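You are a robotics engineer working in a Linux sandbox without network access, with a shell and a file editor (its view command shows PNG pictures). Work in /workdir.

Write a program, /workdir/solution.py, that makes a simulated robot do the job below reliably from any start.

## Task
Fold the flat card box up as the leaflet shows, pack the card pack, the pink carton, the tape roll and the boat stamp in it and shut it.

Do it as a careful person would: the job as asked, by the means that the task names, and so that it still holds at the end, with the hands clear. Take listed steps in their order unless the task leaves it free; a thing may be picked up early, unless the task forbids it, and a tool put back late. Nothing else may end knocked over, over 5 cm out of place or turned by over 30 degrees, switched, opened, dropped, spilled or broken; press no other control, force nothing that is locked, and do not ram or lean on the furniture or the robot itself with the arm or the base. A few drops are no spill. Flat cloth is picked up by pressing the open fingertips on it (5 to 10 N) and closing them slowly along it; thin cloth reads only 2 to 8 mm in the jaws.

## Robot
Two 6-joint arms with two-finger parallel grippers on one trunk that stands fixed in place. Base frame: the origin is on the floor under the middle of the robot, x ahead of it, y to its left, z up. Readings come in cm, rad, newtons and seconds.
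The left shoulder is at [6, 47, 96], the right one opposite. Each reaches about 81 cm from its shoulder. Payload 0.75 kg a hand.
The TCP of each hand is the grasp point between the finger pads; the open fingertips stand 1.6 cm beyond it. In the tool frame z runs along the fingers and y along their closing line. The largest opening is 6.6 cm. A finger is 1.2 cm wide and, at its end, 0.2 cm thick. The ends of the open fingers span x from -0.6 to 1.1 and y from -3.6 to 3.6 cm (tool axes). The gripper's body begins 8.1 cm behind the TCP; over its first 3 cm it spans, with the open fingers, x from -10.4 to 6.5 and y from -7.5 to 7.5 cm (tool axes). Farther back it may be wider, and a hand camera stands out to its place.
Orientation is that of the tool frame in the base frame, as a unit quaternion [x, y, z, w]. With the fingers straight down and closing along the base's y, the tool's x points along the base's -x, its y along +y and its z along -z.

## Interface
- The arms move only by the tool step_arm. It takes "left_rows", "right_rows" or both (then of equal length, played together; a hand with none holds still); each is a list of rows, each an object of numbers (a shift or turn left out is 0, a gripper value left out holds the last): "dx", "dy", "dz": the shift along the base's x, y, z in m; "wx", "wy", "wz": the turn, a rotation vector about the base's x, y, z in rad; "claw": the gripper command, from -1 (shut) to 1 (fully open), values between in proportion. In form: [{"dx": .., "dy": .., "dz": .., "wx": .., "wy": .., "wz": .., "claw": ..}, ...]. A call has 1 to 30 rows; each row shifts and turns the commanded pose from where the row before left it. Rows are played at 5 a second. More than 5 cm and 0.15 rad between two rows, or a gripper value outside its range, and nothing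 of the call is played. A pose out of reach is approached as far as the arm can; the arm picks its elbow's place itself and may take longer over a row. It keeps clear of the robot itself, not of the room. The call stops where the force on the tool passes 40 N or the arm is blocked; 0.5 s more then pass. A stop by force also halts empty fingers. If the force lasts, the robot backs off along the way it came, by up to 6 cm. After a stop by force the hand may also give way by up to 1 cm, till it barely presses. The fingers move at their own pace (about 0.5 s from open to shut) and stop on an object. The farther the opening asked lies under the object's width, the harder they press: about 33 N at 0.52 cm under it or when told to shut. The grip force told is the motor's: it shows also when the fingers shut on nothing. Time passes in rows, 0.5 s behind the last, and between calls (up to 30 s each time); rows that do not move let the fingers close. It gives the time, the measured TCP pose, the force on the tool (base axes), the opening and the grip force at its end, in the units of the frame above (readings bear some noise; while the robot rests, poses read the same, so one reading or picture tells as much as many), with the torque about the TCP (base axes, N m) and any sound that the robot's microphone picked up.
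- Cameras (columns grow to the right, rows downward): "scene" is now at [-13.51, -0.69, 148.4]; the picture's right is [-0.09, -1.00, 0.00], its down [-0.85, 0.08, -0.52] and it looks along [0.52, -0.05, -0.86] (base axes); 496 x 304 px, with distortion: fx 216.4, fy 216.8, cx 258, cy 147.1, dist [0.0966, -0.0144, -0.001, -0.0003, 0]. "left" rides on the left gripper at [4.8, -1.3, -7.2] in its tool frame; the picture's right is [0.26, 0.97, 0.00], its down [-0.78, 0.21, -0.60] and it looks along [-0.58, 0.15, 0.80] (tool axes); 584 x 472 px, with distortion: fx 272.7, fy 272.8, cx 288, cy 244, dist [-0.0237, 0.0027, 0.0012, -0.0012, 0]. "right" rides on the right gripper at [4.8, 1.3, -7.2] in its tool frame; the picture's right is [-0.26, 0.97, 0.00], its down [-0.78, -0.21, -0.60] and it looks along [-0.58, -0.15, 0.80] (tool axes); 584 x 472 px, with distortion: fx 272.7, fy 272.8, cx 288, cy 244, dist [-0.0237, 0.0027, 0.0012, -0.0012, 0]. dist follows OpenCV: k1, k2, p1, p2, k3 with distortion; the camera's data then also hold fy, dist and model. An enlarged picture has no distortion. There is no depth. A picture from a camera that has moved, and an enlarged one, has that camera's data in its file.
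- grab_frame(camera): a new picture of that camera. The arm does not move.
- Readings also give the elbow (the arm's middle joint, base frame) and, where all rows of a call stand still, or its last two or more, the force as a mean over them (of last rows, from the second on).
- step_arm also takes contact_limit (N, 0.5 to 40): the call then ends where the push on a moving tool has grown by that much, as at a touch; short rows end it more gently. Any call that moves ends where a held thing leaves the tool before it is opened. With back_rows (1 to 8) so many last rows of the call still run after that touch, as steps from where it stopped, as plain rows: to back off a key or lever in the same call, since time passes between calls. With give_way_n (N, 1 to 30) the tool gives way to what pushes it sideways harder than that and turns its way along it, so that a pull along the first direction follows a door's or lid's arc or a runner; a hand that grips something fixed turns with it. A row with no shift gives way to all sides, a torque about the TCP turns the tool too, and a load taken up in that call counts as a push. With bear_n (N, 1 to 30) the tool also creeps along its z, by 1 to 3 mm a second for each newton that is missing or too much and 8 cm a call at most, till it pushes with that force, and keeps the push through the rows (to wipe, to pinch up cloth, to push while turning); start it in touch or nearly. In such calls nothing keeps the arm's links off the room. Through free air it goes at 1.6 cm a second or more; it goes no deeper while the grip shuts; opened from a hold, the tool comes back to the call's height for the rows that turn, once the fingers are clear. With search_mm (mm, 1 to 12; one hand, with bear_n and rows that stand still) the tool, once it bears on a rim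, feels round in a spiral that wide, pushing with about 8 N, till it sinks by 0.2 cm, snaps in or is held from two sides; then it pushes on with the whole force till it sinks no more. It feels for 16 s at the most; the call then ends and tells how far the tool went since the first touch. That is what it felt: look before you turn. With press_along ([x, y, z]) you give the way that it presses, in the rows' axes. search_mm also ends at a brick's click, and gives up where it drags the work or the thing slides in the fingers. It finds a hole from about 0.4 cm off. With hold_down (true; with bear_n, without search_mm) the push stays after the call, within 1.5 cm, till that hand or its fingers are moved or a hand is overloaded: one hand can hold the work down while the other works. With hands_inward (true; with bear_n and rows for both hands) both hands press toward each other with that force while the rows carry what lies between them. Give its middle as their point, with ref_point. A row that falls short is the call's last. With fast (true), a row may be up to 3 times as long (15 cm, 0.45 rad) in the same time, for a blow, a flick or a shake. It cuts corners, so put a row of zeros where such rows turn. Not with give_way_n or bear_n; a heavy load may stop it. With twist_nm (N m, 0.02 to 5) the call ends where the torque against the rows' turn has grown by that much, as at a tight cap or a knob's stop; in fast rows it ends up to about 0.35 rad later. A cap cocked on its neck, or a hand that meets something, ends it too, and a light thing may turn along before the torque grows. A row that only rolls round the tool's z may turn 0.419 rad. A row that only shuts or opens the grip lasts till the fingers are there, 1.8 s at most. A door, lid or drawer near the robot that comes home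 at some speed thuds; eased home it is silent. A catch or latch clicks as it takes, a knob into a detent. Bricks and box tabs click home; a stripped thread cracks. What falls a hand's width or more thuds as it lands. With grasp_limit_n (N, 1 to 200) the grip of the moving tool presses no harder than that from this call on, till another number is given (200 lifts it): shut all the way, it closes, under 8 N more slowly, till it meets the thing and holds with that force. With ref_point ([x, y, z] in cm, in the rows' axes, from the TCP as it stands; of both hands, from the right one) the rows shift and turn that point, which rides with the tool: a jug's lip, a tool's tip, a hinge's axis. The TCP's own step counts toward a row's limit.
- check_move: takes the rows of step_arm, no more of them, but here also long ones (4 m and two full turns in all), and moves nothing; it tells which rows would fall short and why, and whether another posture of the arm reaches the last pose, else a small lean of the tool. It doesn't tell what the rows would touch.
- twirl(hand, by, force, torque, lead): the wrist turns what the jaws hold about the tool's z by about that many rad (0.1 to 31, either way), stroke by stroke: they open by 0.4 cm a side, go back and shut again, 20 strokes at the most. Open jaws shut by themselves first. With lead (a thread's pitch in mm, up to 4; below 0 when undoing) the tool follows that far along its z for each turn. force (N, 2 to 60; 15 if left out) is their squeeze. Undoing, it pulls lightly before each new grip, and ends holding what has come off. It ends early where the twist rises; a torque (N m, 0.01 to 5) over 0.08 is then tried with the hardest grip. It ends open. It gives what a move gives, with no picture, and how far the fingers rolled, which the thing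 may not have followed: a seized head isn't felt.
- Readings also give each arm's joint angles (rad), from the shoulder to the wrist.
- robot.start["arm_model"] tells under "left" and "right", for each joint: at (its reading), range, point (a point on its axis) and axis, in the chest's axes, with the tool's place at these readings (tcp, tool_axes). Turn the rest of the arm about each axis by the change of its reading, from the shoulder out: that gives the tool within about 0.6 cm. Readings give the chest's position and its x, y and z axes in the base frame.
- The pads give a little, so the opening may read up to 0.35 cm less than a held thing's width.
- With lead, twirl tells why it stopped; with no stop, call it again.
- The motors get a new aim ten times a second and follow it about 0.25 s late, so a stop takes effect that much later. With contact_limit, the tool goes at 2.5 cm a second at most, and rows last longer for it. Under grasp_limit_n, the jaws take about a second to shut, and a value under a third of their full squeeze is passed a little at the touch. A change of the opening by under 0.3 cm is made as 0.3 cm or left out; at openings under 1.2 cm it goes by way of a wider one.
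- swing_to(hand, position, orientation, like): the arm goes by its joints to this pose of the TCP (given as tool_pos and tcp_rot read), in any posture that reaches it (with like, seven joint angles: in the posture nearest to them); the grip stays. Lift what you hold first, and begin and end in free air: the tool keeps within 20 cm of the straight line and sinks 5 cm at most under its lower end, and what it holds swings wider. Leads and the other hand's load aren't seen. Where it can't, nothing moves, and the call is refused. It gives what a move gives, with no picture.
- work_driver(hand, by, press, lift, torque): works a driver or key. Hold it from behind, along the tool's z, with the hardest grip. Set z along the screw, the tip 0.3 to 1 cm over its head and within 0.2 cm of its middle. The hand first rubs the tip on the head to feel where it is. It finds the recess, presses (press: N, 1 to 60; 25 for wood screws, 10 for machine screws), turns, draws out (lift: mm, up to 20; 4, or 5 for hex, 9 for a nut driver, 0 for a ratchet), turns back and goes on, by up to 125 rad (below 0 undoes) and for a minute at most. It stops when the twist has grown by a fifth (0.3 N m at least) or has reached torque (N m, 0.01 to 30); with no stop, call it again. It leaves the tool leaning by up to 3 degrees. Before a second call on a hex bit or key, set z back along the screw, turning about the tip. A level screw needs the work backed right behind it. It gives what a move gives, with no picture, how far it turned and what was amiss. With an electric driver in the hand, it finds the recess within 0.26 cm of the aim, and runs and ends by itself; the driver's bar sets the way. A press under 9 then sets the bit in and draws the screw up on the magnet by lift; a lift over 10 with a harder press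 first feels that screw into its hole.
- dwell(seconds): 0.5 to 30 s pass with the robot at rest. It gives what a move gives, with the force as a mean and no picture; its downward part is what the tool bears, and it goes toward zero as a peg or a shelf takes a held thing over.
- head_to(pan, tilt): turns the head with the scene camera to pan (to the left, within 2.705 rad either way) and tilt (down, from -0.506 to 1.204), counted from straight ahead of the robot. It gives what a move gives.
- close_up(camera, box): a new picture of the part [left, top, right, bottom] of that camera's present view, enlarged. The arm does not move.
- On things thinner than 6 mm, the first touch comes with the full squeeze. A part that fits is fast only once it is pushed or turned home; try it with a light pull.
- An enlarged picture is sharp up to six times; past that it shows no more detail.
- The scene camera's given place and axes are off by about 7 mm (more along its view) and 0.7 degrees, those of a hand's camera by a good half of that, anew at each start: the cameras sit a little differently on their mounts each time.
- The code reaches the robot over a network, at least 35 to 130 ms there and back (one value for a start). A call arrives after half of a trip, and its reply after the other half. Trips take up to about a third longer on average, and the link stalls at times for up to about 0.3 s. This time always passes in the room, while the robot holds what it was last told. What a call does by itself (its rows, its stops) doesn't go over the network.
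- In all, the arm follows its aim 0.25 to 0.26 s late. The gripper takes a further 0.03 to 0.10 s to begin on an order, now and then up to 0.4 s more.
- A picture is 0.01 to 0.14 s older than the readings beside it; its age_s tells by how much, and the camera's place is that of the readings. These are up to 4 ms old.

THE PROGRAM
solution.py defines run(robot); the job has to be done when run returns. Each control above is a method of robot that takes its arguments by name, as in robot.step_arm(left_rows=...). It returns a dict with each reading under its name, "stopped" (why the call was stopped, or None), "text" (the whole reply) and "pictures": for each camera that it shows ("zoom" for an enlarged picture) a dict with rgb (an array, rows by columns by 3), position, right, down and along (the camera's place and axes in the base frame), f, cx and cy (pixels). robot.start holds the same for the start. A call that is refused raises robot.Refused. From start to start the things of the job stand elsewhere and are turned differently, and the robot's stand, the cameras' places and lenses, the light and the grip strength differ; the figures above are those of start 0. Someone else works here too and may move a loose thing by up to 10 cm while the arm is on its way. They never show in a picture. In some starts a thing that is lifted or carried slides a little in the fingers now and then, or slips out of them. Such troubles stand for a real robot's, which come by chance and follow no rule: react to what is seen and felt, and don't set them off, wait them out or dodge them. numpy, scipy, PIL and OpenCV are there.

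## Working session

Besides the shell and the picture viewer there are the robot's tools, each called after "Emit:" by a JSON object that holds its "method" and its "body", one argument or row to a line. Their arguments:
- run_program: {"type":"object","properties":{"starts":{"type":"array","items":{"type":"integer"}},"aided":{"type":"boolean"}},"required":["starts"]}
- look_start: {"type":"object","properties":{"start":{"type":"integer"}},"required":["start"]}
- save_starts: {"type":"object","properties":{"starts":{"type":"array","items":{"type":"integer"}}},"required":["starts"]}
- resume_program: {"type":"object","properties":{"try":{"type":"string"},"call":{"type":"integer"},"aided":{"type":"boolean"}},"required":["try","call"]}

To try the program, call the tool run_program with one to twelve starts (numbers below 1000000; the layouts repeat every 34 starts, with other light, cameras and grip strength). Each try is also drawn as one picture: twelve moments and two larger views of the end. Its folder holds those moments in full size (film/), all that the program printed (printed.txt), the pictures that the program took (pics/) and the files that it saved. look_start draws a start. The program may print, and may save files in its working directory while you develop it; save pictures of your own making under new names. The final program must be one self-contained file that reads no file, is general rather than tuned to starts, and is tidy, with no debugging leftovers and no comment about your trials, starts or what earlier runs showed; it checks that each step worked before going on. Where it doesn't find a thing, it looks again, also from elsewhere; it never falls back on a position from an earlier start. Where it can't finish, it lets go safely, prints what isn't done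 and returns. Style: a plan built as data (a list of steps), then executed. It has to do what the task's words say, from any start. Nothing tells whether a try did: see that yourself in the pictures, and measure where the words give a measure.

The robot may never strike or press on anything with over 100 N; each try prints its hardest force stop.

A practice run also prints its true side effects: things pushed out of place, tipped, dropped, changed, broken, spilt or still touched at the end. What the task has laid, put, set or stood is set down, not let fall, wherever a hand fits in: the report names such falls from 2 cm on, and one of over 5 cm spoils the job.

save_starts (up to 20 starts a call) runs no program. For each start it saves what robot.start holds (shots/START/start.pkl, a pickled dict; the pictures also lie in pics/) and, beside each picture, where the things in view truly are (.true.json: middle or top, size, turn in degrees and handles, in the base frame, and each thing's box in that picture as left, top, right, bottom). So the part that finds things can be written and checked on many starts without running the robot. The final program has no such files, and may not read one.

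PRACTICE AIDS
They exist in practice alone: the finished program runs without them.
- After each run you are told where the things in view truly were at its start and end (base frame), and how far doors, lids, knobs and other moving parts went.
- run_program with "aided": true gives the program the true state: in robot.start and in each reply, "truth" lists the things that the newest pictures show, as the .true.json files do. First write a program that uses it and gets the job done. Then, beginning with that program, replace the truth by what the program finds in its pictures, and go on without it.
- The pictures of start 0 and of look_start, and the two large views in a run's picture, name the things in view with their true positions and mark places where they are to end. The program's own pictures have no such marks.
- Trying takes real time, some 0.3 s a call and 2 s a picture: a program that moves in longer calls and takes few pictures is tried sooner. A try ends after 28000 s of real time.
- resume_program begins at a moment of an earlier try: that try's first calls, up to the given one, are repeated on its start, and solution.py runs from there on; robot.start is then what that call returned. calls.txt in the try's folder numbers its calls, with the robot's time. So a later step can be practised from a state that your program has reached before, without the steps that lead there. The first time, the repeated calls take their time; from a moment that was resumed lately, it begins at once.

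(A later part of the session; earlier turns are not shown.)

```bash
cd /workdir; cat dev/main.py dev/moves.py
```

```text
# ---------------------------------------------------------------- the plan

# Where the box stands for a step: its middle's distance from the table's edge and along it, and its yaw from the edge.
Station = namedtuple("Station", "inset along yaw play")
EAR_OVER_EDGE = Station(7.8, 19.0, -7, 1.0)
SIDES_ON_TABLE = Station(12.0, 19.5, -5, 2.0)
SQUARE = Station(15.5, 21.0, -10, 2.0)
ASKEW = Station(19.0, 19.0, 86, 2.0)
FRONT_OVER_EDGE = Station(10.5, 23.5, 23, 1.5)
FACING = Station(11.5, 23.3, 28, 2.5)

NEAR_BY = [(a, b, c) for a in (-2, 2) for b in (-4, 0, 4) for c in (-12, 0, 12)]

# `shapes` are the angles that a step may leave, the wanted ones first; `check` tells whether it has worked.
Step = namedtuple("Step", "what station action arguments shapes loose check")
SIDES, LID = ("right side", "left side"), ("back wall", "lid")
SPRUNG = [dict(zip(FRONT, angles)) for angles in ((50, 42, 62), (48, 48, 5))]
HEMMED = [dict(zip(FRONT, angles)) for angles in ((1, 52, 3), (20, 20, 1))]
SHUT = [dict(zip(LID + ("lid flap",), angles)) for angles in ((88, 89, 89), (77, 54, 70), (46, 45, 60), (46, 20, 55))]


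def reached(**least):
    return lambda bot: all(bot.box.angles[name.replace("_", " ")] > angle for name, angle in least.items())


def folding(what, station, action, side, name, rest, least, loose, *more):
    return Step(f"{what} the {name}", station, action, (side, name, *more), [{name: rest}], loose + (name,), reached(**{name: least}))


def standing(side):
    name, ears = side + " side", (side + " front ear", side + " back ear")
    return Step("stand up the " + name, SQUARE, press_side, (side, name), [{name: 86, **dict.fromkeys(ears, -36)}], SIDES + ears, reached(**{name: 76}))


def packing(name):
    return Step(f"pack the {name}", FACING, pack, (name,), [{}], (), lambda bot: packed(bot, name))


def lid_down(bot, short):
    back, lid = (bot.box.angles[name] for name in LID)
    return back > 86 - short / 2 and back + lid > 180 - short


PLAN = [
    Step("draw the board with the goods out of the way", None, clear_board, (), [{}], (), board_is_clear),
    Step("lift the right side", EAR_OVER_EDGE, start_side, (), [{"right side": 50}], SIDES[:1], reached(right_side=35)),
    Step("lift the left side", SIDES_ON_TABLE, start_left_side, (), [{"left side": 25}], SIDES, reached(left_side=13)),
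    *map(standing, ("right", "left")),
    folding("fold in", SQUARE, fold_ear, "right", "right front ear", 90, 72, SIDES),
    folding("fold in", SQUARE, fold_ear, "left", "left back ear", 90, 72, SIDES),
    folding("fold in", ASKEW, fold_ear, "right", "left front ear", 90, 72, SIDES),
    folding("fold in", ASKEW, fold_ear, "left", "right back ear", 90, 72, SIDES),
    Step("crease the front wall's top", FRONT_OVER_EDGE, push_front, (hem_stroke,), HEMMED, FRONT, lambda bot: sum(bot.box.angles[name] for name in FRONT) > 40),
    Step("lift the front wall", FRONT_OVER_EDGE, hoist_front, (), [{"front wall": 25}], FRONT, reached(front_wall=14)),
    Step("stand up the front wall", FRONT_OVER_EDGE, push_front, (stand_stroke,), [{"front wall": 44}], FRONT, reached(front_wall=33)),
    Step("roll the front wall and lock its tabs", FRONT_OVER_EDGE, roll_front, (), [ROLLED] + SPRUNG,
         ("front wall", "inner wall") + SIDES, lambda bot: bot.clicks >= 2 and bot.box.angles["front wall"] > 70),
    Step("raise the back wall", FACING, raise_back, (), [{"back wall": 29, "lid": 19}], LID, reached(back_wall=18)),
    folding("bend", FACING, bend, "left", "left lid wing", 68, 50, LID, 130),
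    folding("bend", FACING, bend, "left", "right lid wing", 68, 50, LID, 130),
    folding("crease", FACING, crease, "left", "left lid wing", 92, 82, LID),
    folding("crease", FACING, crease, "left", "right lid wing", 92, 82, LID),
    folding("bend", FACING, bend, "left", "lid flap", 58, 45, LID, 120),
    Step("draw the board with the goods nearer", FACING, fetch_board, (), [{}], (), board_is_near),
    *map(packing, GOODS),
    Step("set the goods clear of the lid", FACING, straighten, (), [{}], (), lambda bot: all(packed(bot, name) for name in GOODS)),
    Step("shut the lid", FACING, shut, (), SHUT, LID + ("lid flap",), lambda bot: lid_down(bot, 20)),
    Step("press the lid home", None, press_lid, (), [{"back wall": 90, "lid": 90}], LID, lambda bot: "lid" in bot.done and lid_down(bot, 6)),
]
TIDYING = [
    Step("push the box off the board's place", None, shove, (), [{}], (), lambda bot: gap_to_home(bot, bot.box) > 0.8),
    Step("put the board back", None, return_board, (), [{}], (), board_is_home),
]


def stood(bot, box, inset, along, yaw):
    """The box at a place and yaw that are reckoned from the table's edge."""
    edge = cross(bot.inward, UP)
    middle = bot.inward * (bot.edge + inset) + edge * along + UP * (TABLE + CARD / 2)
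    return box.moved(middle, np.degrees(np.arctan2(edge[1], edge[0])) + yaw)


def stands(bot):
    """The box as it will stand for each step."""
    box = bot.box
    for step in PLAN:
        if step.station:
            yield stood(bot, box, *step.station[:3])
        box = box.folded(step.shapes[0])


def effort(bot, step, box):
    """What a step would cost with the box standing so."""
    try:
        return next(step.action(bot, box, *step.arguments))
    except Trouble:
        return np.inf


def best_stand(bot, step):
    """The box at the step's station, or near it where the hands have more room; and what the step costs there."""
    inset, along, yaw, _ = step.station
    best, least = None, (np.inf, np.inf)
    for far, more in ((0, [(0, 0, 0)]), (0.1, np.r_[np.diag((2, 2.5, 10)), -np.diag((2, 2.5, 10))]), (0.2, NEAR_BY)):
        if least[0] < far + 0.45:
            break
        for a, b, c in more:
            box = fitted_in(bot, stood(bot, bot.box, inset + a * (step.station is not EAR_OVER_EDGE), along + b, yaw + c))
            cost = effort(bot, step, box)
            if best is None or cost + far < least[0]:
                best, least = box, (cost + far, cost)
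    return best, least[1]


def bring(bot, step):
    """Move the box to where the step can be done."""
    for _ in range(7):
        box, (goal, cost) = bot.box, best_stand(bot, step)
        off = max(np.linalg.norm(goal.middle - box.middle), abs(wrapped(goal.yaw - box.yaw)) / 4)
        if off < 0.7 or off < step.station.play and effort(bot, step, box) < max(0.6, cost + 0.2):
            return
        log('  bring', goal.middle[:2], round(goal.yaw), 'cost %.2f' % cost)  # dbg
        attempt(bot, carry if max(box.angles[name] for name in SIDES) > 35 else slide, goal)
        look(bot, [goal, box], SIDES)
        note_room(bot)


def work(bot, step):
    """An action first yields what it will cost, and then goes on to do its work."""
    list(step.action(bot, bot.box, *step.arguments))


def attempt(bot, action, *arguments):
    """Do something; if it goes wrong, get the hands clear and say what happened."""
    try:
        action(bot, *arguments)
    except (Trouble, bot.robot.Refused) as trouble:
        print(f"Letting go: {trouble}.")
        log('  TROUBLE', trouble)  # dbg
        let_go(bot)
        return False
    return True


def perform(bot, step, tries=6):
    for _ in range(tries):
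        if step.check(bot):
            return
        log('STEP', step.what, bot.n)  # dbg
        if step.station:
            bring(bot, step)
        attempt(bot, work, step)
        look(bot, [bot.box.folded(shape) for shape in step.shapes] + [bot.box] * any(step.shapes), step.loose)
    if not step.check(bot):
        raise Trouble(f"every try to {step.what} has failed")


def carry_out(bot, steps):
    """Go through the steps in their order; returns those that are left undone."""
    for count, step in enumerate(steps):
        if not attempt(bot, perform, step):
            return steps[count:]
    return []


def run(robot):
    bot = Bot(robot, robot.start["arm_model"])
    undone = carry_out(bot, PLAN) + carry_out(bot, TIDYING) if any(attempt(bot, survey) for _ in range(3)) else PLAN
    print("Not done: " + "; ".join(step.what for step in undone) if undone else "The box is folded, packed and shut.")


# ---------------------------------------------------------------- plain moves

PARK = {"left": np.array([29.0, 37.0, 96.0]), "right": np.array([28.0, -33.0, 96.0])}
WORK = np.array([35.0, 5.0, TABLE])      # the middle of the place where both hands reach


def natural(hand, point, spin=0.0, more=0.0):
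    """Tool axes that lean toward the shoulder only as far as the reach needs, and so many degrees more."""
    back = (hand.arm.shoulder - point) * (1, 1, 0)
    lean = np.clip((np.linalg.norm(back) - 55) * 2.6 + more, 0, 45)
    return leaning(about(UP, spin) @ cross(back, UP), unit(back) * lean)


def park(bot):
    """Both hands go out of the scene camera's way and turn their own cameras to the work; the higher one first, if it can."""
    def go(hand):
        place = PARK[hand.side]
        away = unit((place - WORK) * (1, 1, 0))
        if np.linalg.norm(hand.pose[0] - place) > 3:
            travel(hand, (place, leaning(cross(away, UP), away * 36), OPEN), bot.box)

    lower, higher = sorted(bot.hands, key=lambda hand: hand.pose[0][2])
    with suppress(Trouble):
        go(higher)
    go(lower)
    go(higher)


def lead(hand, way, step=0.8, free=False):
    """Follow the poses; where the opening changes much, the hand waits for its fingers."""
    poses, width = [], hand.aim[2]
    for pose in way:
        poses += [pose] * (3 if abs(pose[2] - width) > 1.4 else 1)
        width = pose[2]
    if hand.move(poses, step, 0.08, free):
        raise Trouble(f"the {hand.side} hand was stopped")


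def seize(hand, way):
    """Follow the poses, the last of which shuts the jaws on card."""
    lead(hand, way)
    if not 0.1 < hand.opening < 1.3:
        raise Trouble(f"the card isn't in the {hand.side} hand's jaws")


def nudge(hand, pose, rows=1):
    """Go to a pose while the jaws work on card, which may slip in them or keep the arm from going all the way."""
    for _ in range(3):
        stopped = hand.move([pose] * (3 if abs(pose[2] - hand.aim[2]) > 1.4 else rows), 0.9, 0.08)
        if not stopped:
            break
        if "held thing" not in stopped and "out of reach" not in stopped:
            raise Trouble(f"the {hand.side} hand was stopped")


def knead(hand, way, rows=2):
    """Follow the poses one by one, each from where the hand has truly got to."""
    for pose in way:
        nudge(hand, pose, rows)
        hand.resume()


def urge(hand, way, most=0.07, near=0.45):
    """Follow the poses against a resistance: the command runs ahead by what the hand falls short."""
    for pose in way:
        for _ in range(3):
            nudge(hand, pose)
            hand.push = np.clip(hand.push + 0.8 * (hand.arm.joints(*pose[:2]) - hand.q), -most, most)
            if np.linalg.norm(hand.pose[0] - pose[0]) < near:
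                break


def ease(hand):
    """Take the push out of the command."""
    hand.push, hand.aim = np.zeros(6), (*hand.pose, hand.aim[2])


def settle(hand, pose):
    for _ in range(4):
        lead(hand, [pose], 1.0, True)
        if np.linalg.norm(hand.pose[0] - pose[0]) < 0.15:
            break


def hover(hand, pose, box, height=6.0):
    travel(hand, hand.arm.reined(shifted(pose, UP * height)), box)


def alight(hand, pose):
    lead(hand, [shifted(pose, UP * 2)], 3.0, True)
    settle(hand, pose)


def bear(hand, newtons, direction=-UP, rows=10, **options):
    """Creep on till the fingertips push that hard in this direction."""
    beyond = hand.arm.give(hand.q, direction * (newtons + 3))
    hand.bot.step({hand: STILL * rows}, bear_n=newtons, press_along=unit(beyond).tolist(), **options)
    hand.command = (hand.command[0] + beyond, hand.command[1])


def pin(hand, pose, newtons=14):
    """From above the pose, set the fingertips down and keep them pushing."""
    alight(hand, shifted(pose, UP * 0.6))
    bear(hand, newtons, hold_down=True)


def rise(hand, by=7.0, way=None):
    """Draw the hand off; card that has been caught on a finger may slip from it."""
    p, R = hand.pose
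    way = unit(UP - R[:, 2]) if way is None else way
    poses = [(p + way * d, R, hand.aim[2]) for d in (0.1, 0.5, 1.2)] + [hand.arm.reined((p + way * by, R, hand.aim[2]))]
    if hand.move(poses, 3.0, 0.08, True):
        lead(hand, poses[-1:], 3.0, True)


def draw(bot, ways, newtons):
    """The hands bear on what lies under them and draw it over the table along their ways."""
    for hand, way in ways.items():
        alight(hand, shifted(way[0], UP * 0.6))

    def play(rows):
        if bot.step(rows, bear_n=newtons, press_along=[0, 0, -1]):
            raise Trouble("the hands were stopped")

    play(dict.fromkeys(ways, STILL * 8))
    offs = {hand: hand.pose[0] - way[0][0] for hand, way in ways.items()}
    for first in (1, -1):
        play({hand: hand.rows([shifted(pose, offs[hand]) for pose in way[first:]]) for hand, way in ways.items()})
    for hand in ways:
        rise(hand)


def let_go(bot):
    """Whatever the hands are at: open them a little and draw them up and back, gripping ones first."""
    for hand in sorted(bot.hands, key=lambda hand: -hand.opening):
        p, R = hand.pose
        if p[2] < TABLE + 21:
            ease(hand)
            width, way = min(OPEN, hand.opening + 3), unit(UP - 2 * R[:, 2])
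            for pose in [(p, R, width)] * 2 + [(p + way, R, width)] + [hand.arm.reined((p + way * d, R, width)) for d in (4, 8)]:
                with suppress(Trouble):
                    hand.move([pose, pose], 1.5)
```

```bash
cd /workdir; cat dev/core.py dev/box.py
```

```text
from collections import namedtuple
from contextlib import suppress

import cv2
import numpy as np
from scipy.spatial.distance import cdist
from scipy.spatial.transform import Rotation

UP = np.array([0.0, 0.0, 1.0])
TABLE = 74.0                # height of the table top
DECK_X, DECK_Z = 17.5, 82.5  # front edge and top of the robot's own deck
TIP = 1.6                   # the fingertips stand this far beyond the TCP
OPEN = 6.6
SAG = np.radians([0, 1.1, -0.6, 0, 0, 0])    # by so much the joints come to rest short of their command
STILL = [{"dx": 0.0}]
NOWHERE = np.array([[0.0, 0.0, 500.0]])


class Trouble(Exception):
    """A step could not be done as planned."""


def unit(v):
    v = np.asarray(v, float)
    return v / np.linalg.norm(v)


def turn(vector):
    return cv2.Rodrigues(np.asarray(vector, float))[0]


def rotvec(R):
    return Rotation.from_matrix(R).as_rotvec()


def about(axis, degrees):
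    return turn(unit(axis) * np.radians(degrees))


def heading(degrees):
    return np.array([np.cos(np.radians(degrees)), np.sin(np.radians(degrees)), 0])


def wrapped(degrees, period=360):
    return (degrees + period / 2) % period - period / 2


def cross(a, b):
    return np.array([a[1] * b[2] - a[2] * b[1], a[2] * b[0] - a[0] * b[2], a[0] * b[1] - a[1] * b[0]])


def frame(z, y):
    """Tool axes with the fingers along z and the closing line as near to y as may be."""
    z = unit(z)
    y = unit(np.asarray(y, float) - z * np.dot(y, z))
    return np.stack([cross(y, z), y, z], 1)


class Arm:
    """Closed-form kinematics, elbow up and wrist bent one way only.

    Joints: heading, upper arm's elevation, elbow bend, forearm roll, wrist bend, tool roll.
    `errors` holds the joints' offsets, then the shift and the tilt of the arm's foot.
    """
    LOW = np.array([-3.0, 0.165, 0.12, -3.0, 0.2, -3.0])
    HIGH = np.array([3.0, 2.9, 2.85, 3.0, 2.15, 3.0])
    STIFFNESS = np.array([250, 250, 280, 150, 200, 150])    # N m per rad

    def __init__(self, shoulder, lengths, errors=np.zeros(11)):
        self.upper, self.fore, self.hand = lengths
        self.offsets, self.shoulder, self.foot = errors[:6], shoulder + errors[6:9], turn(np.r_[errors[9:11], 0])

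    @staticmethod
    def axes(heading, elevation):
        c, s, ce, se = np.cos(heading), np.sin(heading), np.cos(elevation), np.sin(elevation)
        return np.array([[ce * c, ce * s, se], [-s, c, 0], [-se * c, -se * s, ce]])

    def joints(self, p, R):
        _, y, z = R.T @ self.foot
        a, b, w = self.upper, self.fore, (p - self.shoulder) @ self.foot - z * self.hand
        d, heading, slope = np.linalg.norm(w), np.arctan2(w[1], w[0]), np.arctan2(w[2], np.hypot(w[0], w[1]))
        up, down = np.arccos(np.clip([(a * a + d * d - b * b) / (2 * a * d), (b * b + d * d - a * a) / (2 * b * d)], -1, 1))
        f, s, n = self.axes(heading, slope - down)
        roll, bend = np.arctan2(z @ s, -z @ n), np.arccos(min(1.0, z @ f))
        pin = s * np.cos(roll) + n * np.sin(roll)
        return np.array([heading, slope + up, up + down, roll, bend, np.arctan2(cross(pin, y) @ z, pin @ y)]) - self.offsets

    def links(self, q):
        """Elbow, wrist, TCP and tool axes."""
        q = q + self.offsets
        elbow = self.shoulder + self.upper * self.foot @ self.axes(q[0], q[1])[0]
        f, s, n = self.axes(q[0], q[1] - q[2]) @ self.foot.T
        z = np.cos(q[4]) * f + np.sin(q[4]) * (s * np.sin(q[3]) - n * np.cos(q[3]))
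        pin = s * np.cos(q[3]) + n * np.sin(q[3])
        y = pin * np.cos(q[5]) + cross(z, pin) * np.sin(q[5])
        wrist = elbow + self.fore * f
        return elbow, wrist, wrist + self.hand * z, np.array([cross(y, z), y, z]).T

    def pose(self, q):
        return self.links(q)[2:]

    def give(self, q, force):
        """How far (cm) the command has to lie beyond the fingertips for them to push with this force (N)."""
        def tips(q):
            p, R = self.pose(q)
            return p + TIP * R[:, 2]
        J = np.array([(tips(q + d) - tips(q)) / 0.1 for d in np.eye(6) * 1e-3]).T
        return 100 * J @ (J.T @ force / self.STIFFNESS)

    def reined(self, pose):
        """The pose, drawn level toward the shoulder if it would stretch the arm too far."""
        p, R, width = pose
        w = p - R[:, 2] * self.hand - self.shoulder
        beyond = np.hypot(*w[:2]) - np.sqrt(max(0, (self.upper + self.fore - 1.0) ** 2 - w[2] ** 2))
        return p - max(0, beyond) * unit(w * (1, 1, 0)), R, width

    def slack(self, q):
        return min((q - self.LOW).min(), (self.HIGH - q).min())

    def balls(self, q, width):
        """Spheres (x, y, z, radius) round the gripper and forearm; the first two are the fingertips."""
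        elbow, wrist, p, R = self.links(q)
        half = width / 2
        tool = np.array([(0, s * (half + y), z, r) for y, z, r in
                         ((0.3, 0.8, 0.6), (0.7, -1.2, 1.0), (1.2, -3.6, 1.6), (1.1, -6.3, 1.8)) for s in (-1, 1)]
                        + [(-0.3, y, -9.4, 2.3) for y in (-5.6, -2.8, 0, 2.8, 5.6)]
                        + [(-5, 0, -11, 2.2), (-8.3, 0, -10.6, 2.9), (5, 0, -8.3, 1.9), (6, 0, -11, 2.3),
                           (0, 0, -13, 3), (0, 0, -17, 3)])
        tool[:, :3] = p + tool[:, :3] @ R.T
        return np.vstack([tool] + [np.r_[wrist + (elbow - wrist) * t, 3.5] for t in np.linspace(0, 1, 6)])


def between(way, step, swing):
    """Poses along straight legs through the waypoints (position, axes, opening)."""
    for (p, R, w), (goal, G, w1) in zip(way, way[1:]):
        shift, spin = goal - p, rotvec(G @ R.T)
        n = int(max(1, np.ceil(np.linalg.norm(shift) / step), np.ceil(np.linalg.norm(spin) / swing)))
        for t in np.arange(1, n + 1) / n:
            yield p + shift * t, turn(spin * t) @ R, w + (w1 - w) * t


class Hand:
    """One arm with its gripper.

    `motors` is the arm as it is read and commanded, `arm` as it truly stands.
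    Commands lead the wanted pose by the joints' friction and sag, and by `push` against a resistance.
    """

    def __init__(self, bot, side, model):
        self.bot, self.side = bot, side
        points = np.vstack([model["point"][1::2], model["tcp"]]) + bot.last["chest position"]
        self.build = points[0], np.linalg.norm(np.diff(points, axis=0), axis=1)
        self.motors = self.arm = Arm(*self.build)
        self.errors = np.zeros(17)
        self.band = np.radians([0.15, 0.7, 0.35, 0.2, 0.25, 0.2])
        self.doubt = np.array([np.diag(np.radians([0.3, band]) ** 2) for band in (0.1, 0.25, 0.15, 0.1, 0.1, 0.1)])
        self.restart()
        self.learnt_at = self.q

    def correct(self, errors):
        """Take these errors of the arm (11) and of its camera's mount (6) into account from now on."""
        self.errors, self.arm = errors, Arm(*self.build, errors)
        self.aim = (*self.pose, self.aim[2])

    def restart(self):
        """Go on from the measured pose after a call that has moved the command by itself."""
        self.aim, self.play, self.push, self.lost = (*self.pose, self.opening), np.zeros(6), np.zeros(6), True
        self.command = self.motors.pose(self.q + SAG)

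    def resume(self):
        """Take the measured pose for the commanded one, so that the next move makes up for what is missing."""
        self.aim, self.lost = (*self.pose, self.aim[2]), True
        self.command = self.motors.pose(self.q + SAG + self.band * self.play + self.push)

    @property
    def reading(self):
        last = self.bot.last
        return np.array(last[self.side + "_tool_pos"], float), Rotation.from_quat(last[self.side + "_tcp_rot"]).as_matrix()

    @property
    def q(self):
        return self.motors.joints(*self.reading)

    @property
    def pose(self):
        return self.arm.pose(self.q)

    @property
    def balls(self):
        return self.arm.balls(self.q, self.opening)

    @property
    def opening(self):
        return self.bot.last[self.side + "_gripper_width"]

    @property
    def grip(self):
        return self.bot.last[self.side + "_finger_force"]

    @property
    def force(self):
        return np.array(self.bot.last[self.side + "_force"], float)

    def rows(self, poses):
        """The rows that lead through these poses; the hand takes it that they will be played."""
        q, (c, C), play, rows = self.arm.joints(*self.aim[:2]), self.command, self.play, []
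        for p, R, width in poses:
            goal = self.arm.joints(p, R)
            if self.arm.slack(goal) < min(0, self.arm.slack(q)) - 0.05 or np.abs(goal - q).max() > 1.0:
                raise Trouble(f"the {self.side} arm can't get to {np.round(p)}")
            play, q = np.clip(play + (goal - q) / 0.002, -1, 1), goal
            a, A = self.motors.pose(q + self.band * play + SAG + self.push)
            d = np.r_[(a - c) / 100, rotvec(A @ C.T)]
            n = int(np.ceil(max(np.linalg.norm(d[:3]) / 0.049, np.linalg.norm(d[3:]) / 0.147, 1e-6)))
            row = dict(zip(("dx", "dy", "dz", "wx", "wy", "wz"), map(float, d / n)))
            rows += [dict(row, claw=float(np.clip(2 * width / OPEN - 1, -1, 1)))] * n
            c, C = a, A
        self.command, self.aim, self.play = (c, C), (p, R, width), play
        return rows

    def play_rows(self, poses, free):
        if free:
            self.push = np.zeros(6)
        rows = self.rows(poses)
        for i in range(0, len(rows), 30):
            stopped = self.bot.step({self: rows[i:i + 30]})
            if stopped:
                return stopped
        if free:
            self.learn()
        return None

    def learn(self):
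        """Update each joint's friction band from where a move through free air has ended, and go on from there."""
        q = self.q
        missed = self.motors.joints(*self.command) - q - SAG - self.band * self.play
        self.doubt[:, 0, 0] += np.radians(0.05 + 1.0 * np.abs(q - self.learnt_at).max()) ** 2
        h = np.c_[np.ones(6), self.play]
        gain = np.einsum("jab,jb->ja", self.doubt, h)
        gain /= (gain * h).sum(1, keepdims=True) + np.radians(0.12) ** 2
        if not self.lost and np.abs(missed).max() < 0.04:
            self.band = np.clip(self.band + gain[:, 1] * missed, 0, np.radians(1.3))
        self.doubt -= np.einsum("ja,jb,jbc->jac", gain, h, self.doubt)
        self.resume()
        self.lost, self.learnt_at = False, q

    def move(self, way, step=3.0, swing=0.11, free=False):
        """Straight legs through the waypoints; returns why it was stopped, if it was."""
        return self.play_rows(between([self.aim] + list(way), step, swing), free)


class Bot:
    """The robot, and what it has found out about the room."""

    def __init__(self, robot, models):
        self.robot, self.last, self.clicks = robot, robot.start, 0
        self.hands = self.left, self.right = [Hand(self, side, models[side]) for side in ("left", "right")]
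        self.wide, self.scene_shift, self.scene_turn = None, np.zeros(3), np.eye(3)
        self.inward, self.edge, self.wall, self.things = UP, 0.0, np.inf, NOWHERE
        self.box = self.board = self.board_home = None
        self.done = set()

    def other(self, hand):
        return self.left if hand is self.right else self.right

    def call(self, name, **arguments):
        reply = getattr(self.robot, name)(**arguments)
        if "left_tool_pos" in reply:
            self.last = reply
        self.clicks += reply.get("text", "").count("click")
        return reply

    def step(self, rows, **options):
        """Play each hand's rows together; returns why they were cut short, if they were."""
        count = max(map(len, rows.values()))
        reply = self.call("step_arm", **{hand.side + "_rows": part + STILL * (count - len(part)) for hand, part in rows.items()}, **options)
        stopped = reply["stopped"] or next((key for key in reply if "out of reach" in key), None)
        if stopped or options:
            for hand in rows:
                hand.restart()
        return stopped


# ---------------------------------------------------------------- the card box

CARD = 0.28                 # thickness of the card
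HALF_U, HALF_V, WALL = 8.65, 6.66, 4.32


def oblong(u0, u1, v0, v1):
    return [(u0, v0), (u1, v0), (u1, v1), (u0, v1)]


def blank():
    """Panels of the flat blank: parent, a point of the crease, outward direction and outline.

    u runs along the front wall to the right, v from the front wall to the lid.
    """
    tab = [(-8.0, -15.85), (-6.35, -15.85), (-6.35, -16.15), (-2.9, -16.15), (-2.9, -15.85)]
    panels = {
        "floor": (None, (0, 0), (0, 0), oblong(-HALF_U, HALF_U, -HALF_V, HALF_V)),
        "front wall": ("floor", (0, -HALF_V), (0, -1), oblong(-8.75, 8.75, -10.96, -HALF_V)),
        "wall top": ("front wall", (0, -10.96), (0, -1), oblong(-8.3, 8.3, -11.64, -10.96)),
        "inner wall": ("wall top", (0, -11.64), (0, -1),
                       [(-8.3, -11.64)] + tab + [(-u, v) for u, v in tab[::-1]] + [(8.3, -11.64)]),
        "back wall": ("floor", (0, HALF_V), (0, 1), oblong(-HALF_U, HALF_U, HALF_V, 10.98)),
        "lid": ("back wall", (0, 10.98), (0, 1), oblong(-8.21, 8.21, 10.98, 23.25)),
        "lid flap": ("lid", (0, 23.25), (0, 1), [(-7.75, 23.25), (7.75, 23.25), (6.55, 26.7), (-6.55, 26.7)]),
    }
    right = {
        "side": ("floor", (HALF_U, 0), (1, 0), oblong(HALF_U, 12.98, -6.31, 6.31)),
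        "front ear": ("side", (10.85, -6.31), (0, -1),
                      [(8.93, -6.31), (8.93, -12), (11.8, -12), (12.78, -10), (12.78, -6.31)]),
        "back ear": ("side", (10.85, 6.31), (0, 1),
                     [(8.93, 6.31), (12.78, 6.31), (12.78, 9.4), (11.8, 11.35), (8.93, 11.35)]),
        "lid wing": ("lid", (8.21, 17.1), (1, 0), [(8.21, 11.6), (8.9, 11.8), (9.6, 12.3), (10.3, 13.05), (11.0, 14.2),
                                                   (11.7, 15.5), (11.7, 21.3), (8.21, 22.6)]),
    }
    for hand, sign in (("right", 1), ("left", -1)):
        for name, (parent, crease, out, outline) in right.items():
            panels[f"{hand} {name}"] = (f"{hand} side" if parent == "side" else parent, (sign * crease[0], crease[1]),
                                        (sign * out[0], out[1]), [(sign * u, v) for u, v in outline][::sign])
    return {name: (parent, np.r_[crease, 0.0], np.r_[out, 0.0], np.c_[outline, np.zeros(len(outline))])
            for name, (parent, crease, out, outline) in panels.items()}


PANELS = blank()
CREASES = [name for name in PANELS if name != "floor"]
# the angles that the locked front wall keeps
ROLLED = {"front wall": 89, "wall top": 86, "inner wall": 94, "right side": 89, "left side": 89, "right front ear": 89.5, "left front ear": 89.5}


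def spread(outline, step):
    """Points over a panel and along its rim."""
    low, high = outline.min(0), outline.max(0)
    grid = [(u, v) for u in np.arange(low[0] + step / 2, high[0], step) for v in np.arange(low[1] + step / 2, high[1], step)]
    inner = [(u, v, 0) for u, v in grid if cv2.pointPolygonTest(outline[:, :2].astype(np.float32), (u, v), False) > 0]
    rim = [a + (b - a) * t for a, b in zip(outline, np.roll(outline, -1, 0))
           for t in np.arange(0, 1, step / max(step, np.linalg.norm(b - a)))]
    return np.array(inner + rim)


DOTS = {name: spread(panel[3], 1.5) for name, panel in PANELS.items()}


class Box:
    """Where the floor's middle is, how its axes lie, and the angle of each crease in degrees."""

    def __init__(self, middle, axes, angles=None):
        self.middle, self.axes = np.array(middle, float), np.array(axes, float)
        self.angles = dict(dict.fromkeys(CREASES, 0.0), **(angles or {}))

    @property
    def yaw(self):
        return np.degrees(np.arctan2(self.axes[1, 0], self.axes[0, 0]))

    def folded(self, angles):
        return Box(self.middle, self.axes, dict(self.angles, **angles))

    def moved(self, middle, yaw):
        return Box(middle, about(UP, yaw), self.angles)

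    def place(self, name):
        """Rotation and shift that take a panel's points from the flat blank to the room."""
        parent, crease, out, _ = PANELS[name]
        if parent is None:
            return self.axes, self.middle
        R, t = self.place(parent)
        F = about(cross(out, UP), self.angles[name])
        return R @ F, t + R @ (crease - F @ crease)

    def point(self, name, u, v, w=0.0):
        R, t = self.place(name)
        return R @ (u, v, w) + t

    def hinge(self, name):
        """The crease's middle, the way the panel would point unfolded, and the way it folds to."""
        parent, crease, out, _ = PANELS[name]
        R, t = self.place(parent)
        return R @ crease + t, R @ out, R[:, 2]

    def dots(self, names=PANELS):
        return np.vstack([DOTS[name] @ R.T + t for name in names for R, t in [self.place(name)]])
```

```bash
cd /workdir; cat tmp/m2.py; cat lg.sh; cat dev/dbg.py; ./lg.sh 084_start10 200 | sed -n 1,120p
```

```text
exec(open('/workdir/tmp/v.py').read())
# compact: only rows where the named angles change by >=thr
r=sys.argv[1]; a,b=int(sys.argv[2]),int(sys.argv[3]); thr=float(sys.argv[4]) if len(sys.argv)>4 else 3
names=(sys.argv[5] if len(sys.argv)>5 else "front wall,wall top,inner wall,right front ear,left front ear,right side,left side").split(',')
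last=None; ls=None
for d in data(r):
    if d['tag']=='move' and a<=d['n']<=b:
        T=d["truth"]; X=Box(*d["box"]); G=lambda p:(p-X.middle)@X.axes; V=lambda p:p@X.axes
        A=np.array([T[n]["now"] if n in T else -999 for n in names]); B=T['flat card box']; B0=globals().get('B0') or B; sh=V(np.array(B['centre'])-B0['centre'])
        if last is None or np.abs(A-last).max()>=thr or d['stop'] or ls!=list(d['hands']):
            last=A; ls=list(d['hands'])
            s=' '.join('%s %s w%.1f F%s'%(k[0],','.join('%.1f'%x for x in G(h['pose'][0]+TIP*h['pose'][1][:,2])-sh),h['w'],','.join('%d'%x for x in V(h['force']))) for k,h in d['hands'].items())
            print(d['n'],s,'| %.1f %d %d |'%(sh[1],wrapped(B['yaw']-B0['yaw']),B['tilt']),' '.join('%.0f'%x for x in A),(d['stop'] or '')[32:50])
d=/workdir/runs/$1; [ -d $d ] || d=$(ls -d /workdir/runs/${1}* | head -1); cat $d/log.txt | grep -v "stops so far\|confirm\|board 0\|cost 0.00$" | cut -c1-${2:-150}


import pickle, time, traceback
np.set_printoptions(precision=2, suppress=True, linewidth=200, legacy='1.25')
LOG=open('log.txt','w'); DATA=[]; TRUTH={}; FRESH=set(); T0=time.time(); VERBOSE=[0]; SPENT={}
def log(*a): print(*a,file=LOG,flush=True)
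def note(r):
    if r.get('truth'): FRESH.clear()
    for t in r.get('truth') or []: n=t['name'].replace('flat card box ',''); TRUTH[n]=t; FRESH.add(n)
_call=Bot.call; Bot.n=0
def call(self,name,**k):
    t=time.time(); r=_call(self,name,**k); note(r); self.n+=1; u=SPENT.setdefault(name,[0,0]); u[0]+=1; u[1]+=time.time()-t
    if r.get('stopped'): log('   STOP',self.n,r['stopped'][:90])
    for k_ in r:
        if 'allow' not in k_ and 'so far' not in k_ and 'heard' not in k_ and not k_.startswith(('left_','right_','chest','head','time','pict','text','truth','stopped')) and name=='step_arm': log('   KEY',self.n,k_[:40],str(r[k_])[:110])
    for line in r.get('text','').split('\n'):
        if 'heard' in line: log('   SOUND',self.n,line[:100])
    if name=='step_arm':
        DATA.append(dict(tag='move',n=self.n,truth=dict(TRUTH),stop=r.get('stopped'),hands={h.side:dict(aim=h.aim,pose=h.pose,w=h.opening,grip=h.grip,force=h.force) for h in self.hands if h.side+'_rows' in k},box=self.box and (self.box.middle,self.box.axes,self.box.angles)))
    return r
Bot.call=call
SHORT={k:''.join(w[0] for w in k.split()) for k in CREASES}; SHORT['lid']='lid'; SHORT['lid flap']='flap'
def pack_view(v): return dict(rgb=v.rgb.astype(np.uint8),clear=v.clear.copy(),f=v.f,centre=v.centre,position=v.position,axes=v.axes)
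def keep_data(tag,data,box): DATA.append(dict(tag=tag,data=data,box=(box.middle,box.axes,box.angles),truth=dict(TRUTH)))
def state(b):
    return dict(errors=[h.errors for h in b.hands],sag=[SAG for h in b.hands],band=[h.band for h in b.hands],build=[h.build for h in b.hands],
        box=(b.box.middle,b.box.axes,b.box.angles),things=b.things,boards=[x and (x.foot,x.yaw) for x in (b.board,b.board_home)],
        plain={k:getattr(b,k) for k in ('scene_shift','scene_turn','inward','edge','wall','clicks')},packed=sorted(b.done))
OFF=[None]
def note_look(b,views,guesses,loose,X):
    DATA.append(dict(tag='look',n=b.n,views=[pack_view(v) for v in views],guesses=[(g.middle,g.axes,g.angles) for g in guesses],loose=loose,box=(X.middle,X.axes,X.angles),truth=dict(TRUTH)))
    T=TRUTH.get('flat card box'); e=''
    if T: e='err %s %.0f'%(np.round((X.middle-T['centre'])[:2],1),wrapped(X.yaw-T['yaw']))+(' TILT %s'%T['tilt'] if T['tilt']>1 else '')
    ang=' '.join('%s:%d'%(SHORT[k],round(X.angles[k]))+('(%d)'%round(TRUTH[k]['now']) if k in TRUTH and abs(TRUTH[k]['now']-X.angles[k])>3.5 else '') for k in CREASES if k in loose or (k in TRUTH and abs(TRUTH[k]['now']-X.angles[k])>8))
    log('  look',b.n,'%.2f'%agreement(views,X),np.round(X.middle[:2],1),'%.0f'%X.yaw,e,ang)
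def note_good(b,view,score,g):
    T=TRUTH.get(g.name); e='err %s %.0f'%(np.round(g.foot+UP*g.size[2]/2-T['centre'],1),wrapped(g.yaw-T['yaw'],90)) if T else ''
    log('   good',b.n,g.name,'%.2f'%score,np.round(g.foot,1),round(g.yaw),e)
    if view: DATA.append(dict(tag='good',views=[pack_view(view)],truth=dict(TRUTH),name=g.name))
def shot(b):
    if VERBOSE[0]:
        v=scene(b,b.box.dots(),3); DATA.append(dict(tag='busy',n=b.n,views=[pack_view(v)],truth=dict(TRUTH)))
def work(b,step):
    for c in step.action(b,b.box,*step.arguments): log('   cost %.2f'%c,*(CHOSE if c else ()))
_perform=perform
def perform(b,step,*a):
    if "TRIES" in globals(): a=(TRIES,)
    if 'LAST' in globals() and not 'N' in vars(b) and (PLAN+TIDYING).index(step)>LAST or b.last['time_s']>4200: raise Trouble('dev stop')
    DATA.append(dict(tag='state',n=b.n,step=(PLAN+TIDYING).index(step),state=state(b))); _perform(b,step,*a)
_run=run
def resume(robot,S,first,last,N0):
    b=Bot(robot,MODEL); note(robot.start); b.n=b.N=N0
    for h,e,s,d,u in zip(b.hands,S['errors'],S['sag'],S['band'],S['build']):
        h.build=(np.array(u[0]),np.array(u[1])); h.motors=Arm(*h.build); h.band=np.array(d); h.correct(np.array(e)); h.restart()
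    b.box=Box(*S['box']); b.things=np.array(S['things']); b.board,b.board_home=[x and Good('board',*x) for x in S['boards']]; b.done=set(S['packed'])
    for k,v in S['plain'].items(): setattr(b,k,np.array(v) if isinstance(v,list) else v)
    scene(b)
    if 'job' in globals(): return job(b)
    for step in (PLAN+TIDYING)[first:last]: perform(b,step)
def run(robot):
    try:
        if 'RESUME' in globals() and robot.start['time_s']>1: resume(robot,*RESUME[min(RESUME,key=lambda t:abs(t-robot.start['time_s']))])
        else: _run(robot)
    except Exception: log(traceback.format_exc()[-900:])
    finally:
        log('end',round(time.time()-T0),'cpu',round(time.process_time()),{k:(a,round(b)) for k,(a,b) in SPENT.items()}); pickle.dump(DATA,open('data.pkl','wb'))
MODEL={"left": {"point": [[6.0, 47.0, -4.81], [6.0, 47.0, 0.0], [6.0, 47.0, 0.0], [18.39, 34.64, 25.08], [32.44, 20.62, 22.64], [39.47, 13.61, 21.42], [39.38, 13.74, 10.95]], "tcp": [39.31, 13.86, 1.45]}, "right": {"point": [[6.0, -47.0, -4.8], [6.0, -47.0, 0.0], [6.0, -47.0, 0.0], [4.34, -45.46, 30.5], [18.59, -58.69, 25.8], [25.71, -65.31, 23.46], [25.54, -65.18, 12.98]], "tcp": [25.38, -65.07, 3.49]}}
   blank [28.06 26.68 74.14] -49.14009391523838 0.7783936653693672
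   wall 60.5 0.24278747
   calib 14 14 [ 1.11 -0.72  0.31]
   calib 16 16 [-0.23 -0.3  -0.75]
   calib 16 16 [-0.03  0.03 -0.09]
   wall 61.5 0.2410746
STEP draw the board with the goods out of the way 52
   good 56 card pack 0.97 [51.5  7.4 74.9] 303 err [-0.3  0.   0. ] 0
   good 58 pink carton 0.91 [55.9 -0.4 74.9] 294 err [-0.3 -0.   0. ] 2
   good 60 tape roll 0.84 [42.9  3.2 74.9] 0 err [-0.3 -0.   0. ] -29
   good 62 boat stamp 0.96 [47.1 -4.2 74.9] 309 err [-0.3 -0.   0. ] 0
   drag [  8. -11.   0.] -0.0 [0.18 0.   0.  ] ((0, 0, 2, 3, 0), None)
  look 77 0.72 [28.9 25.7] -50 err [-0.3 -0. ] 0 
STEP lift the right side 77
  bring [32.48  5.94] -52 cost 0.02
   STOP 85 stopped in row 4 (left hand): the force on the tool passed its limit at 40 N (the readings
  TROUBLE the hands were stopped
  look 94 0.71 [29.4 23.9] -50 err [-0.3  0. ] 1 rs:1 ls:1
  bring [32.48  5.94] -52 cost 0.02
  look 110 0.69 [32.2  8.5] -54 err [-0.2  0. ] 0 rs:2 ls:1
  bring [32.48  5.94] -52 cost 0.02
  look 135 0.69 [32.6  5.8] -54 err [-0.2  0.1] 0 rs:2 ls:1
   cost 0.02 [0.   0.02 0.  ] ((0, 1), (-6, 4, 0, 0, 135))
  look 157 0.69 [32.6  5.9] -54 err [-0.2  0.1] -0 rs:45
STEP lift the left side 157
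  bring [34.37  7.16] -50 cost 0.38
   carry right 0.23 2 2
  look 170 0.70 [33.9  7.4] -50 err [-0.3  0. ] -0 rs:44 ls:1
   cost 0.44 [0.4  0.   0.21] ((-30, 1), (-10.4, 4, 0, 0, 180))
  look 196 0.52 [33.7  7.5] -49 err [-0.2  0. ] 1 rs:45 ls:23
STEP stand up the right side 196
  bring [39.3  10.03] -54 cost 0.33
   carry right 0.36 3 3
  look 209 0.53 [38.4 10.4] -54 err [-0.3  0. ] 0 rs:42 ls:23
   cost 0.33 [0.23 0.1  0.  ] ((3, 30, 25, 15, -1), (-3, 0, 15, 90, 135))
  look 246 0.63 [38.4 10.5] -54 err [-0.2  0.1] -0 rs:88 rfe:-38 rbe:-40 ls:24
STEP stand up the left side 246
   cost 0.42 [0.25 0.17 0.05] ((0, 15, 25, 15, 1), (3, -4, 15, 225, 45))
   STOP 274 stopped in row 17 (left hand): the force on the tool passed its limit at 40 N (the reading
  look 282 0.69 [38.5 10.4] -55 err [-0.3  0.1] 0 rs:88 ls:89 lfe:-39 lbe:-39
STEP fold in the right front ear 282
   cost 0.44 [0.39 0.05 0.  ] ((10, 0, 1), (-5, 10, 0, 0, 45))
  look 316 0.65 [38.5 10.4] -55 err [-0.2  0. ] 0 rs:86 rfe:91 ls:88
STEP fold in the left back ear 316
   cost 0.35 [0.3  0.05 0.  ] ((30, 0, -1), (5, -14, 0, 0, 0))
  look 353 0.74 [38.4 10.3] -55 err [-0.3  0.1] 0 rs:86 ls:82 lbe:91
STEP fold in the left front ear 353
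  bring [40.33 13.93] 42 cost 0.49
   carry left 0.00 10 10
  look 368 0.76 [40.6 13.9] 39 err [-0.3  0.1] 0 rs:87 ls:84
   cost 0.52 [0.47 0.05 0.  ] ((0, 10, 1), (5, 10, 0, 0, 45))
  look 408 0.74 [40.7 14.3] 41 err [-0.2  0.1] 0 rs:88 ls:79 lfe:92
STEP fold in the right back ear 408
   cost 0.28 [0.   0.28 0.  ] ((0, 0, -1), (-5, -10, 30, 225, 0))
  look 451 0.76 [38.  12.9] 55 err [-0.3  0.1] 0 rs:90 rbe:-17 ls:79
STEP fold in the right back ear 451
  bring [40.33 13.93] 42 cost 0.26
   carry left 0.00 3 3
  look 464 0.76 [39.9 13.8] 43 err [-0.2  0.1] 0 rs:90 ls:79
   cost 0.25 [0.   0.25 0.  ] ((0, 0, -1), (-5, -14, 15, 225, 0))
  look 502 0.75 [36.7 11.6] 57 err [-0.3 -0. ] 0 rs:89 rbe:-16 ls:79
  look 505 0.76 [36.7 11.6] 57 err [-0.3  0. ] 0 rs:90 rbe:-16 ls:79
STEP fold in the right back ear 505
  bring [40.33 13.93] 42 cost 0.26
   carry left 0.00 3 3
  look 518 0.75 [40.  13.9] 43 err [-0.2  0.1] 0 rs:91 ls:79
   cost 0.27 [0.   0.27 0.  ] ((0, 0, -1), (-5, -14, 15, 225, 0))
  look 560 0.75 [36.8 11.7] 56 err [-0.3  0. ] 0 rs:90 rbe:-15 ls:79
  look 563 0.76 [36.8 11.7] 56 err [-0.3  0. ] 0 rs:90 rbe:-16 ls:79
STEP fold in the right back ear 563
  bring [40.33 13.93] 42 cost 0.26
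   carry left 0.00 3 3
  look 576 0.75 [39.9 13.6] 43 err [-0.3  0.1] 0 rs:90 ls:78
   cost 0.25 [0.   0.25 0.  ] ((0, 0, -1), (-5, -14, 15, 225, 0))
  look 616 0.75 [36.9 11.3] 56 err [-0.3  0. ] 0 rs:89 rbe:-15 ls:79
  look 619 0.75 [36.9 11.3] 56 err [-0.3  0. ] 0 rs:90 rbe:-16 ls:79
STEP fold in the right back ear 619
  bring [40.33 13.93] 42 cost 0.26
   carry left 0.00 3 3
  look 632 0.76 [39.8 13.5] 44 err [-0.3  0. ] -0 rs:90 ls:79
   cost 0.24 [0.   0.24 0.  ] ((0, 0, -1), (-5, -14, 15, 225, 0))
  look 669 0.75 [36.7 11.2] 58 err [-0.3  0. ] -0 rs:89 rbe:-15 ls:79
  look 672 0.75 [36.7 11.3] 58 err [-0.3  0.1] -0 rs:90 rbe:-16 ls:79
STEP fold in the right back ear 672
  bring [40.33 13.93] 42 cost 0.26
   carry left 0.00 3 3
  look 685 0.76 [39.8 13.7] 43 err [-0.3  0.1] 0 rs:90 ls:79
   cost 0.25 [0.   0.25 0.  ] ((0, 0, -1), (-5, -14, 15, 225, 0))
  look 723 0.76 [36.7 11.4] 56 err [-0.3  0.1] -0 rs:90 rbe:-15 ls:79
  look 726 0.76 [36.8 11.4] 56 err [-0.2  0.1] -0 rs:90 rbe:-15 ls:78
  TROUBLE every try to fold in the right back ear has failed
STEP push the box off the board's place 726
  TROUBLE the box isn't shut
  look 729 0.76 [36.7 11.4] 56 err [-0.3  0.1] -0 
STEP push the box off the board's place 729
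  TROUBLE the box isn't shut
  look 732 0.76 [36.7 11.4] 56 err [-0.3  0.1] -0 
STEP push the box off the board's place 732
  TROUBLE the box isn't shut
  look 735 0.76 [36.7 11.4] 56 err [-0.3  0.1] -0 
STEP push the box off the board's place 735
  TROUBLE the box isn't shut
  look 738 0.76 [36.7 11.4] 56 err [-0.3  0.1] -0 
STEP push the box off the board's place 738
  TROUBLE the box isn't shut
  look 741 0.76 [36.7 11.4] 56 err [-0.3  0.1] 0 
STEP push the box off the board's place 741
  TROUBLE the box isn't shut
  look 744 0.76 [36.7 11.4] 56 err [-0.3  0.1] 0 
  TROUBLE every try to push the box off the board's place has failed
end 1405 cpu 128 {'step_arm': (518, 1025), 'head_to': (1, 1), 'grab_frame': (159, 141), 'close_up': (66, 45)}
```

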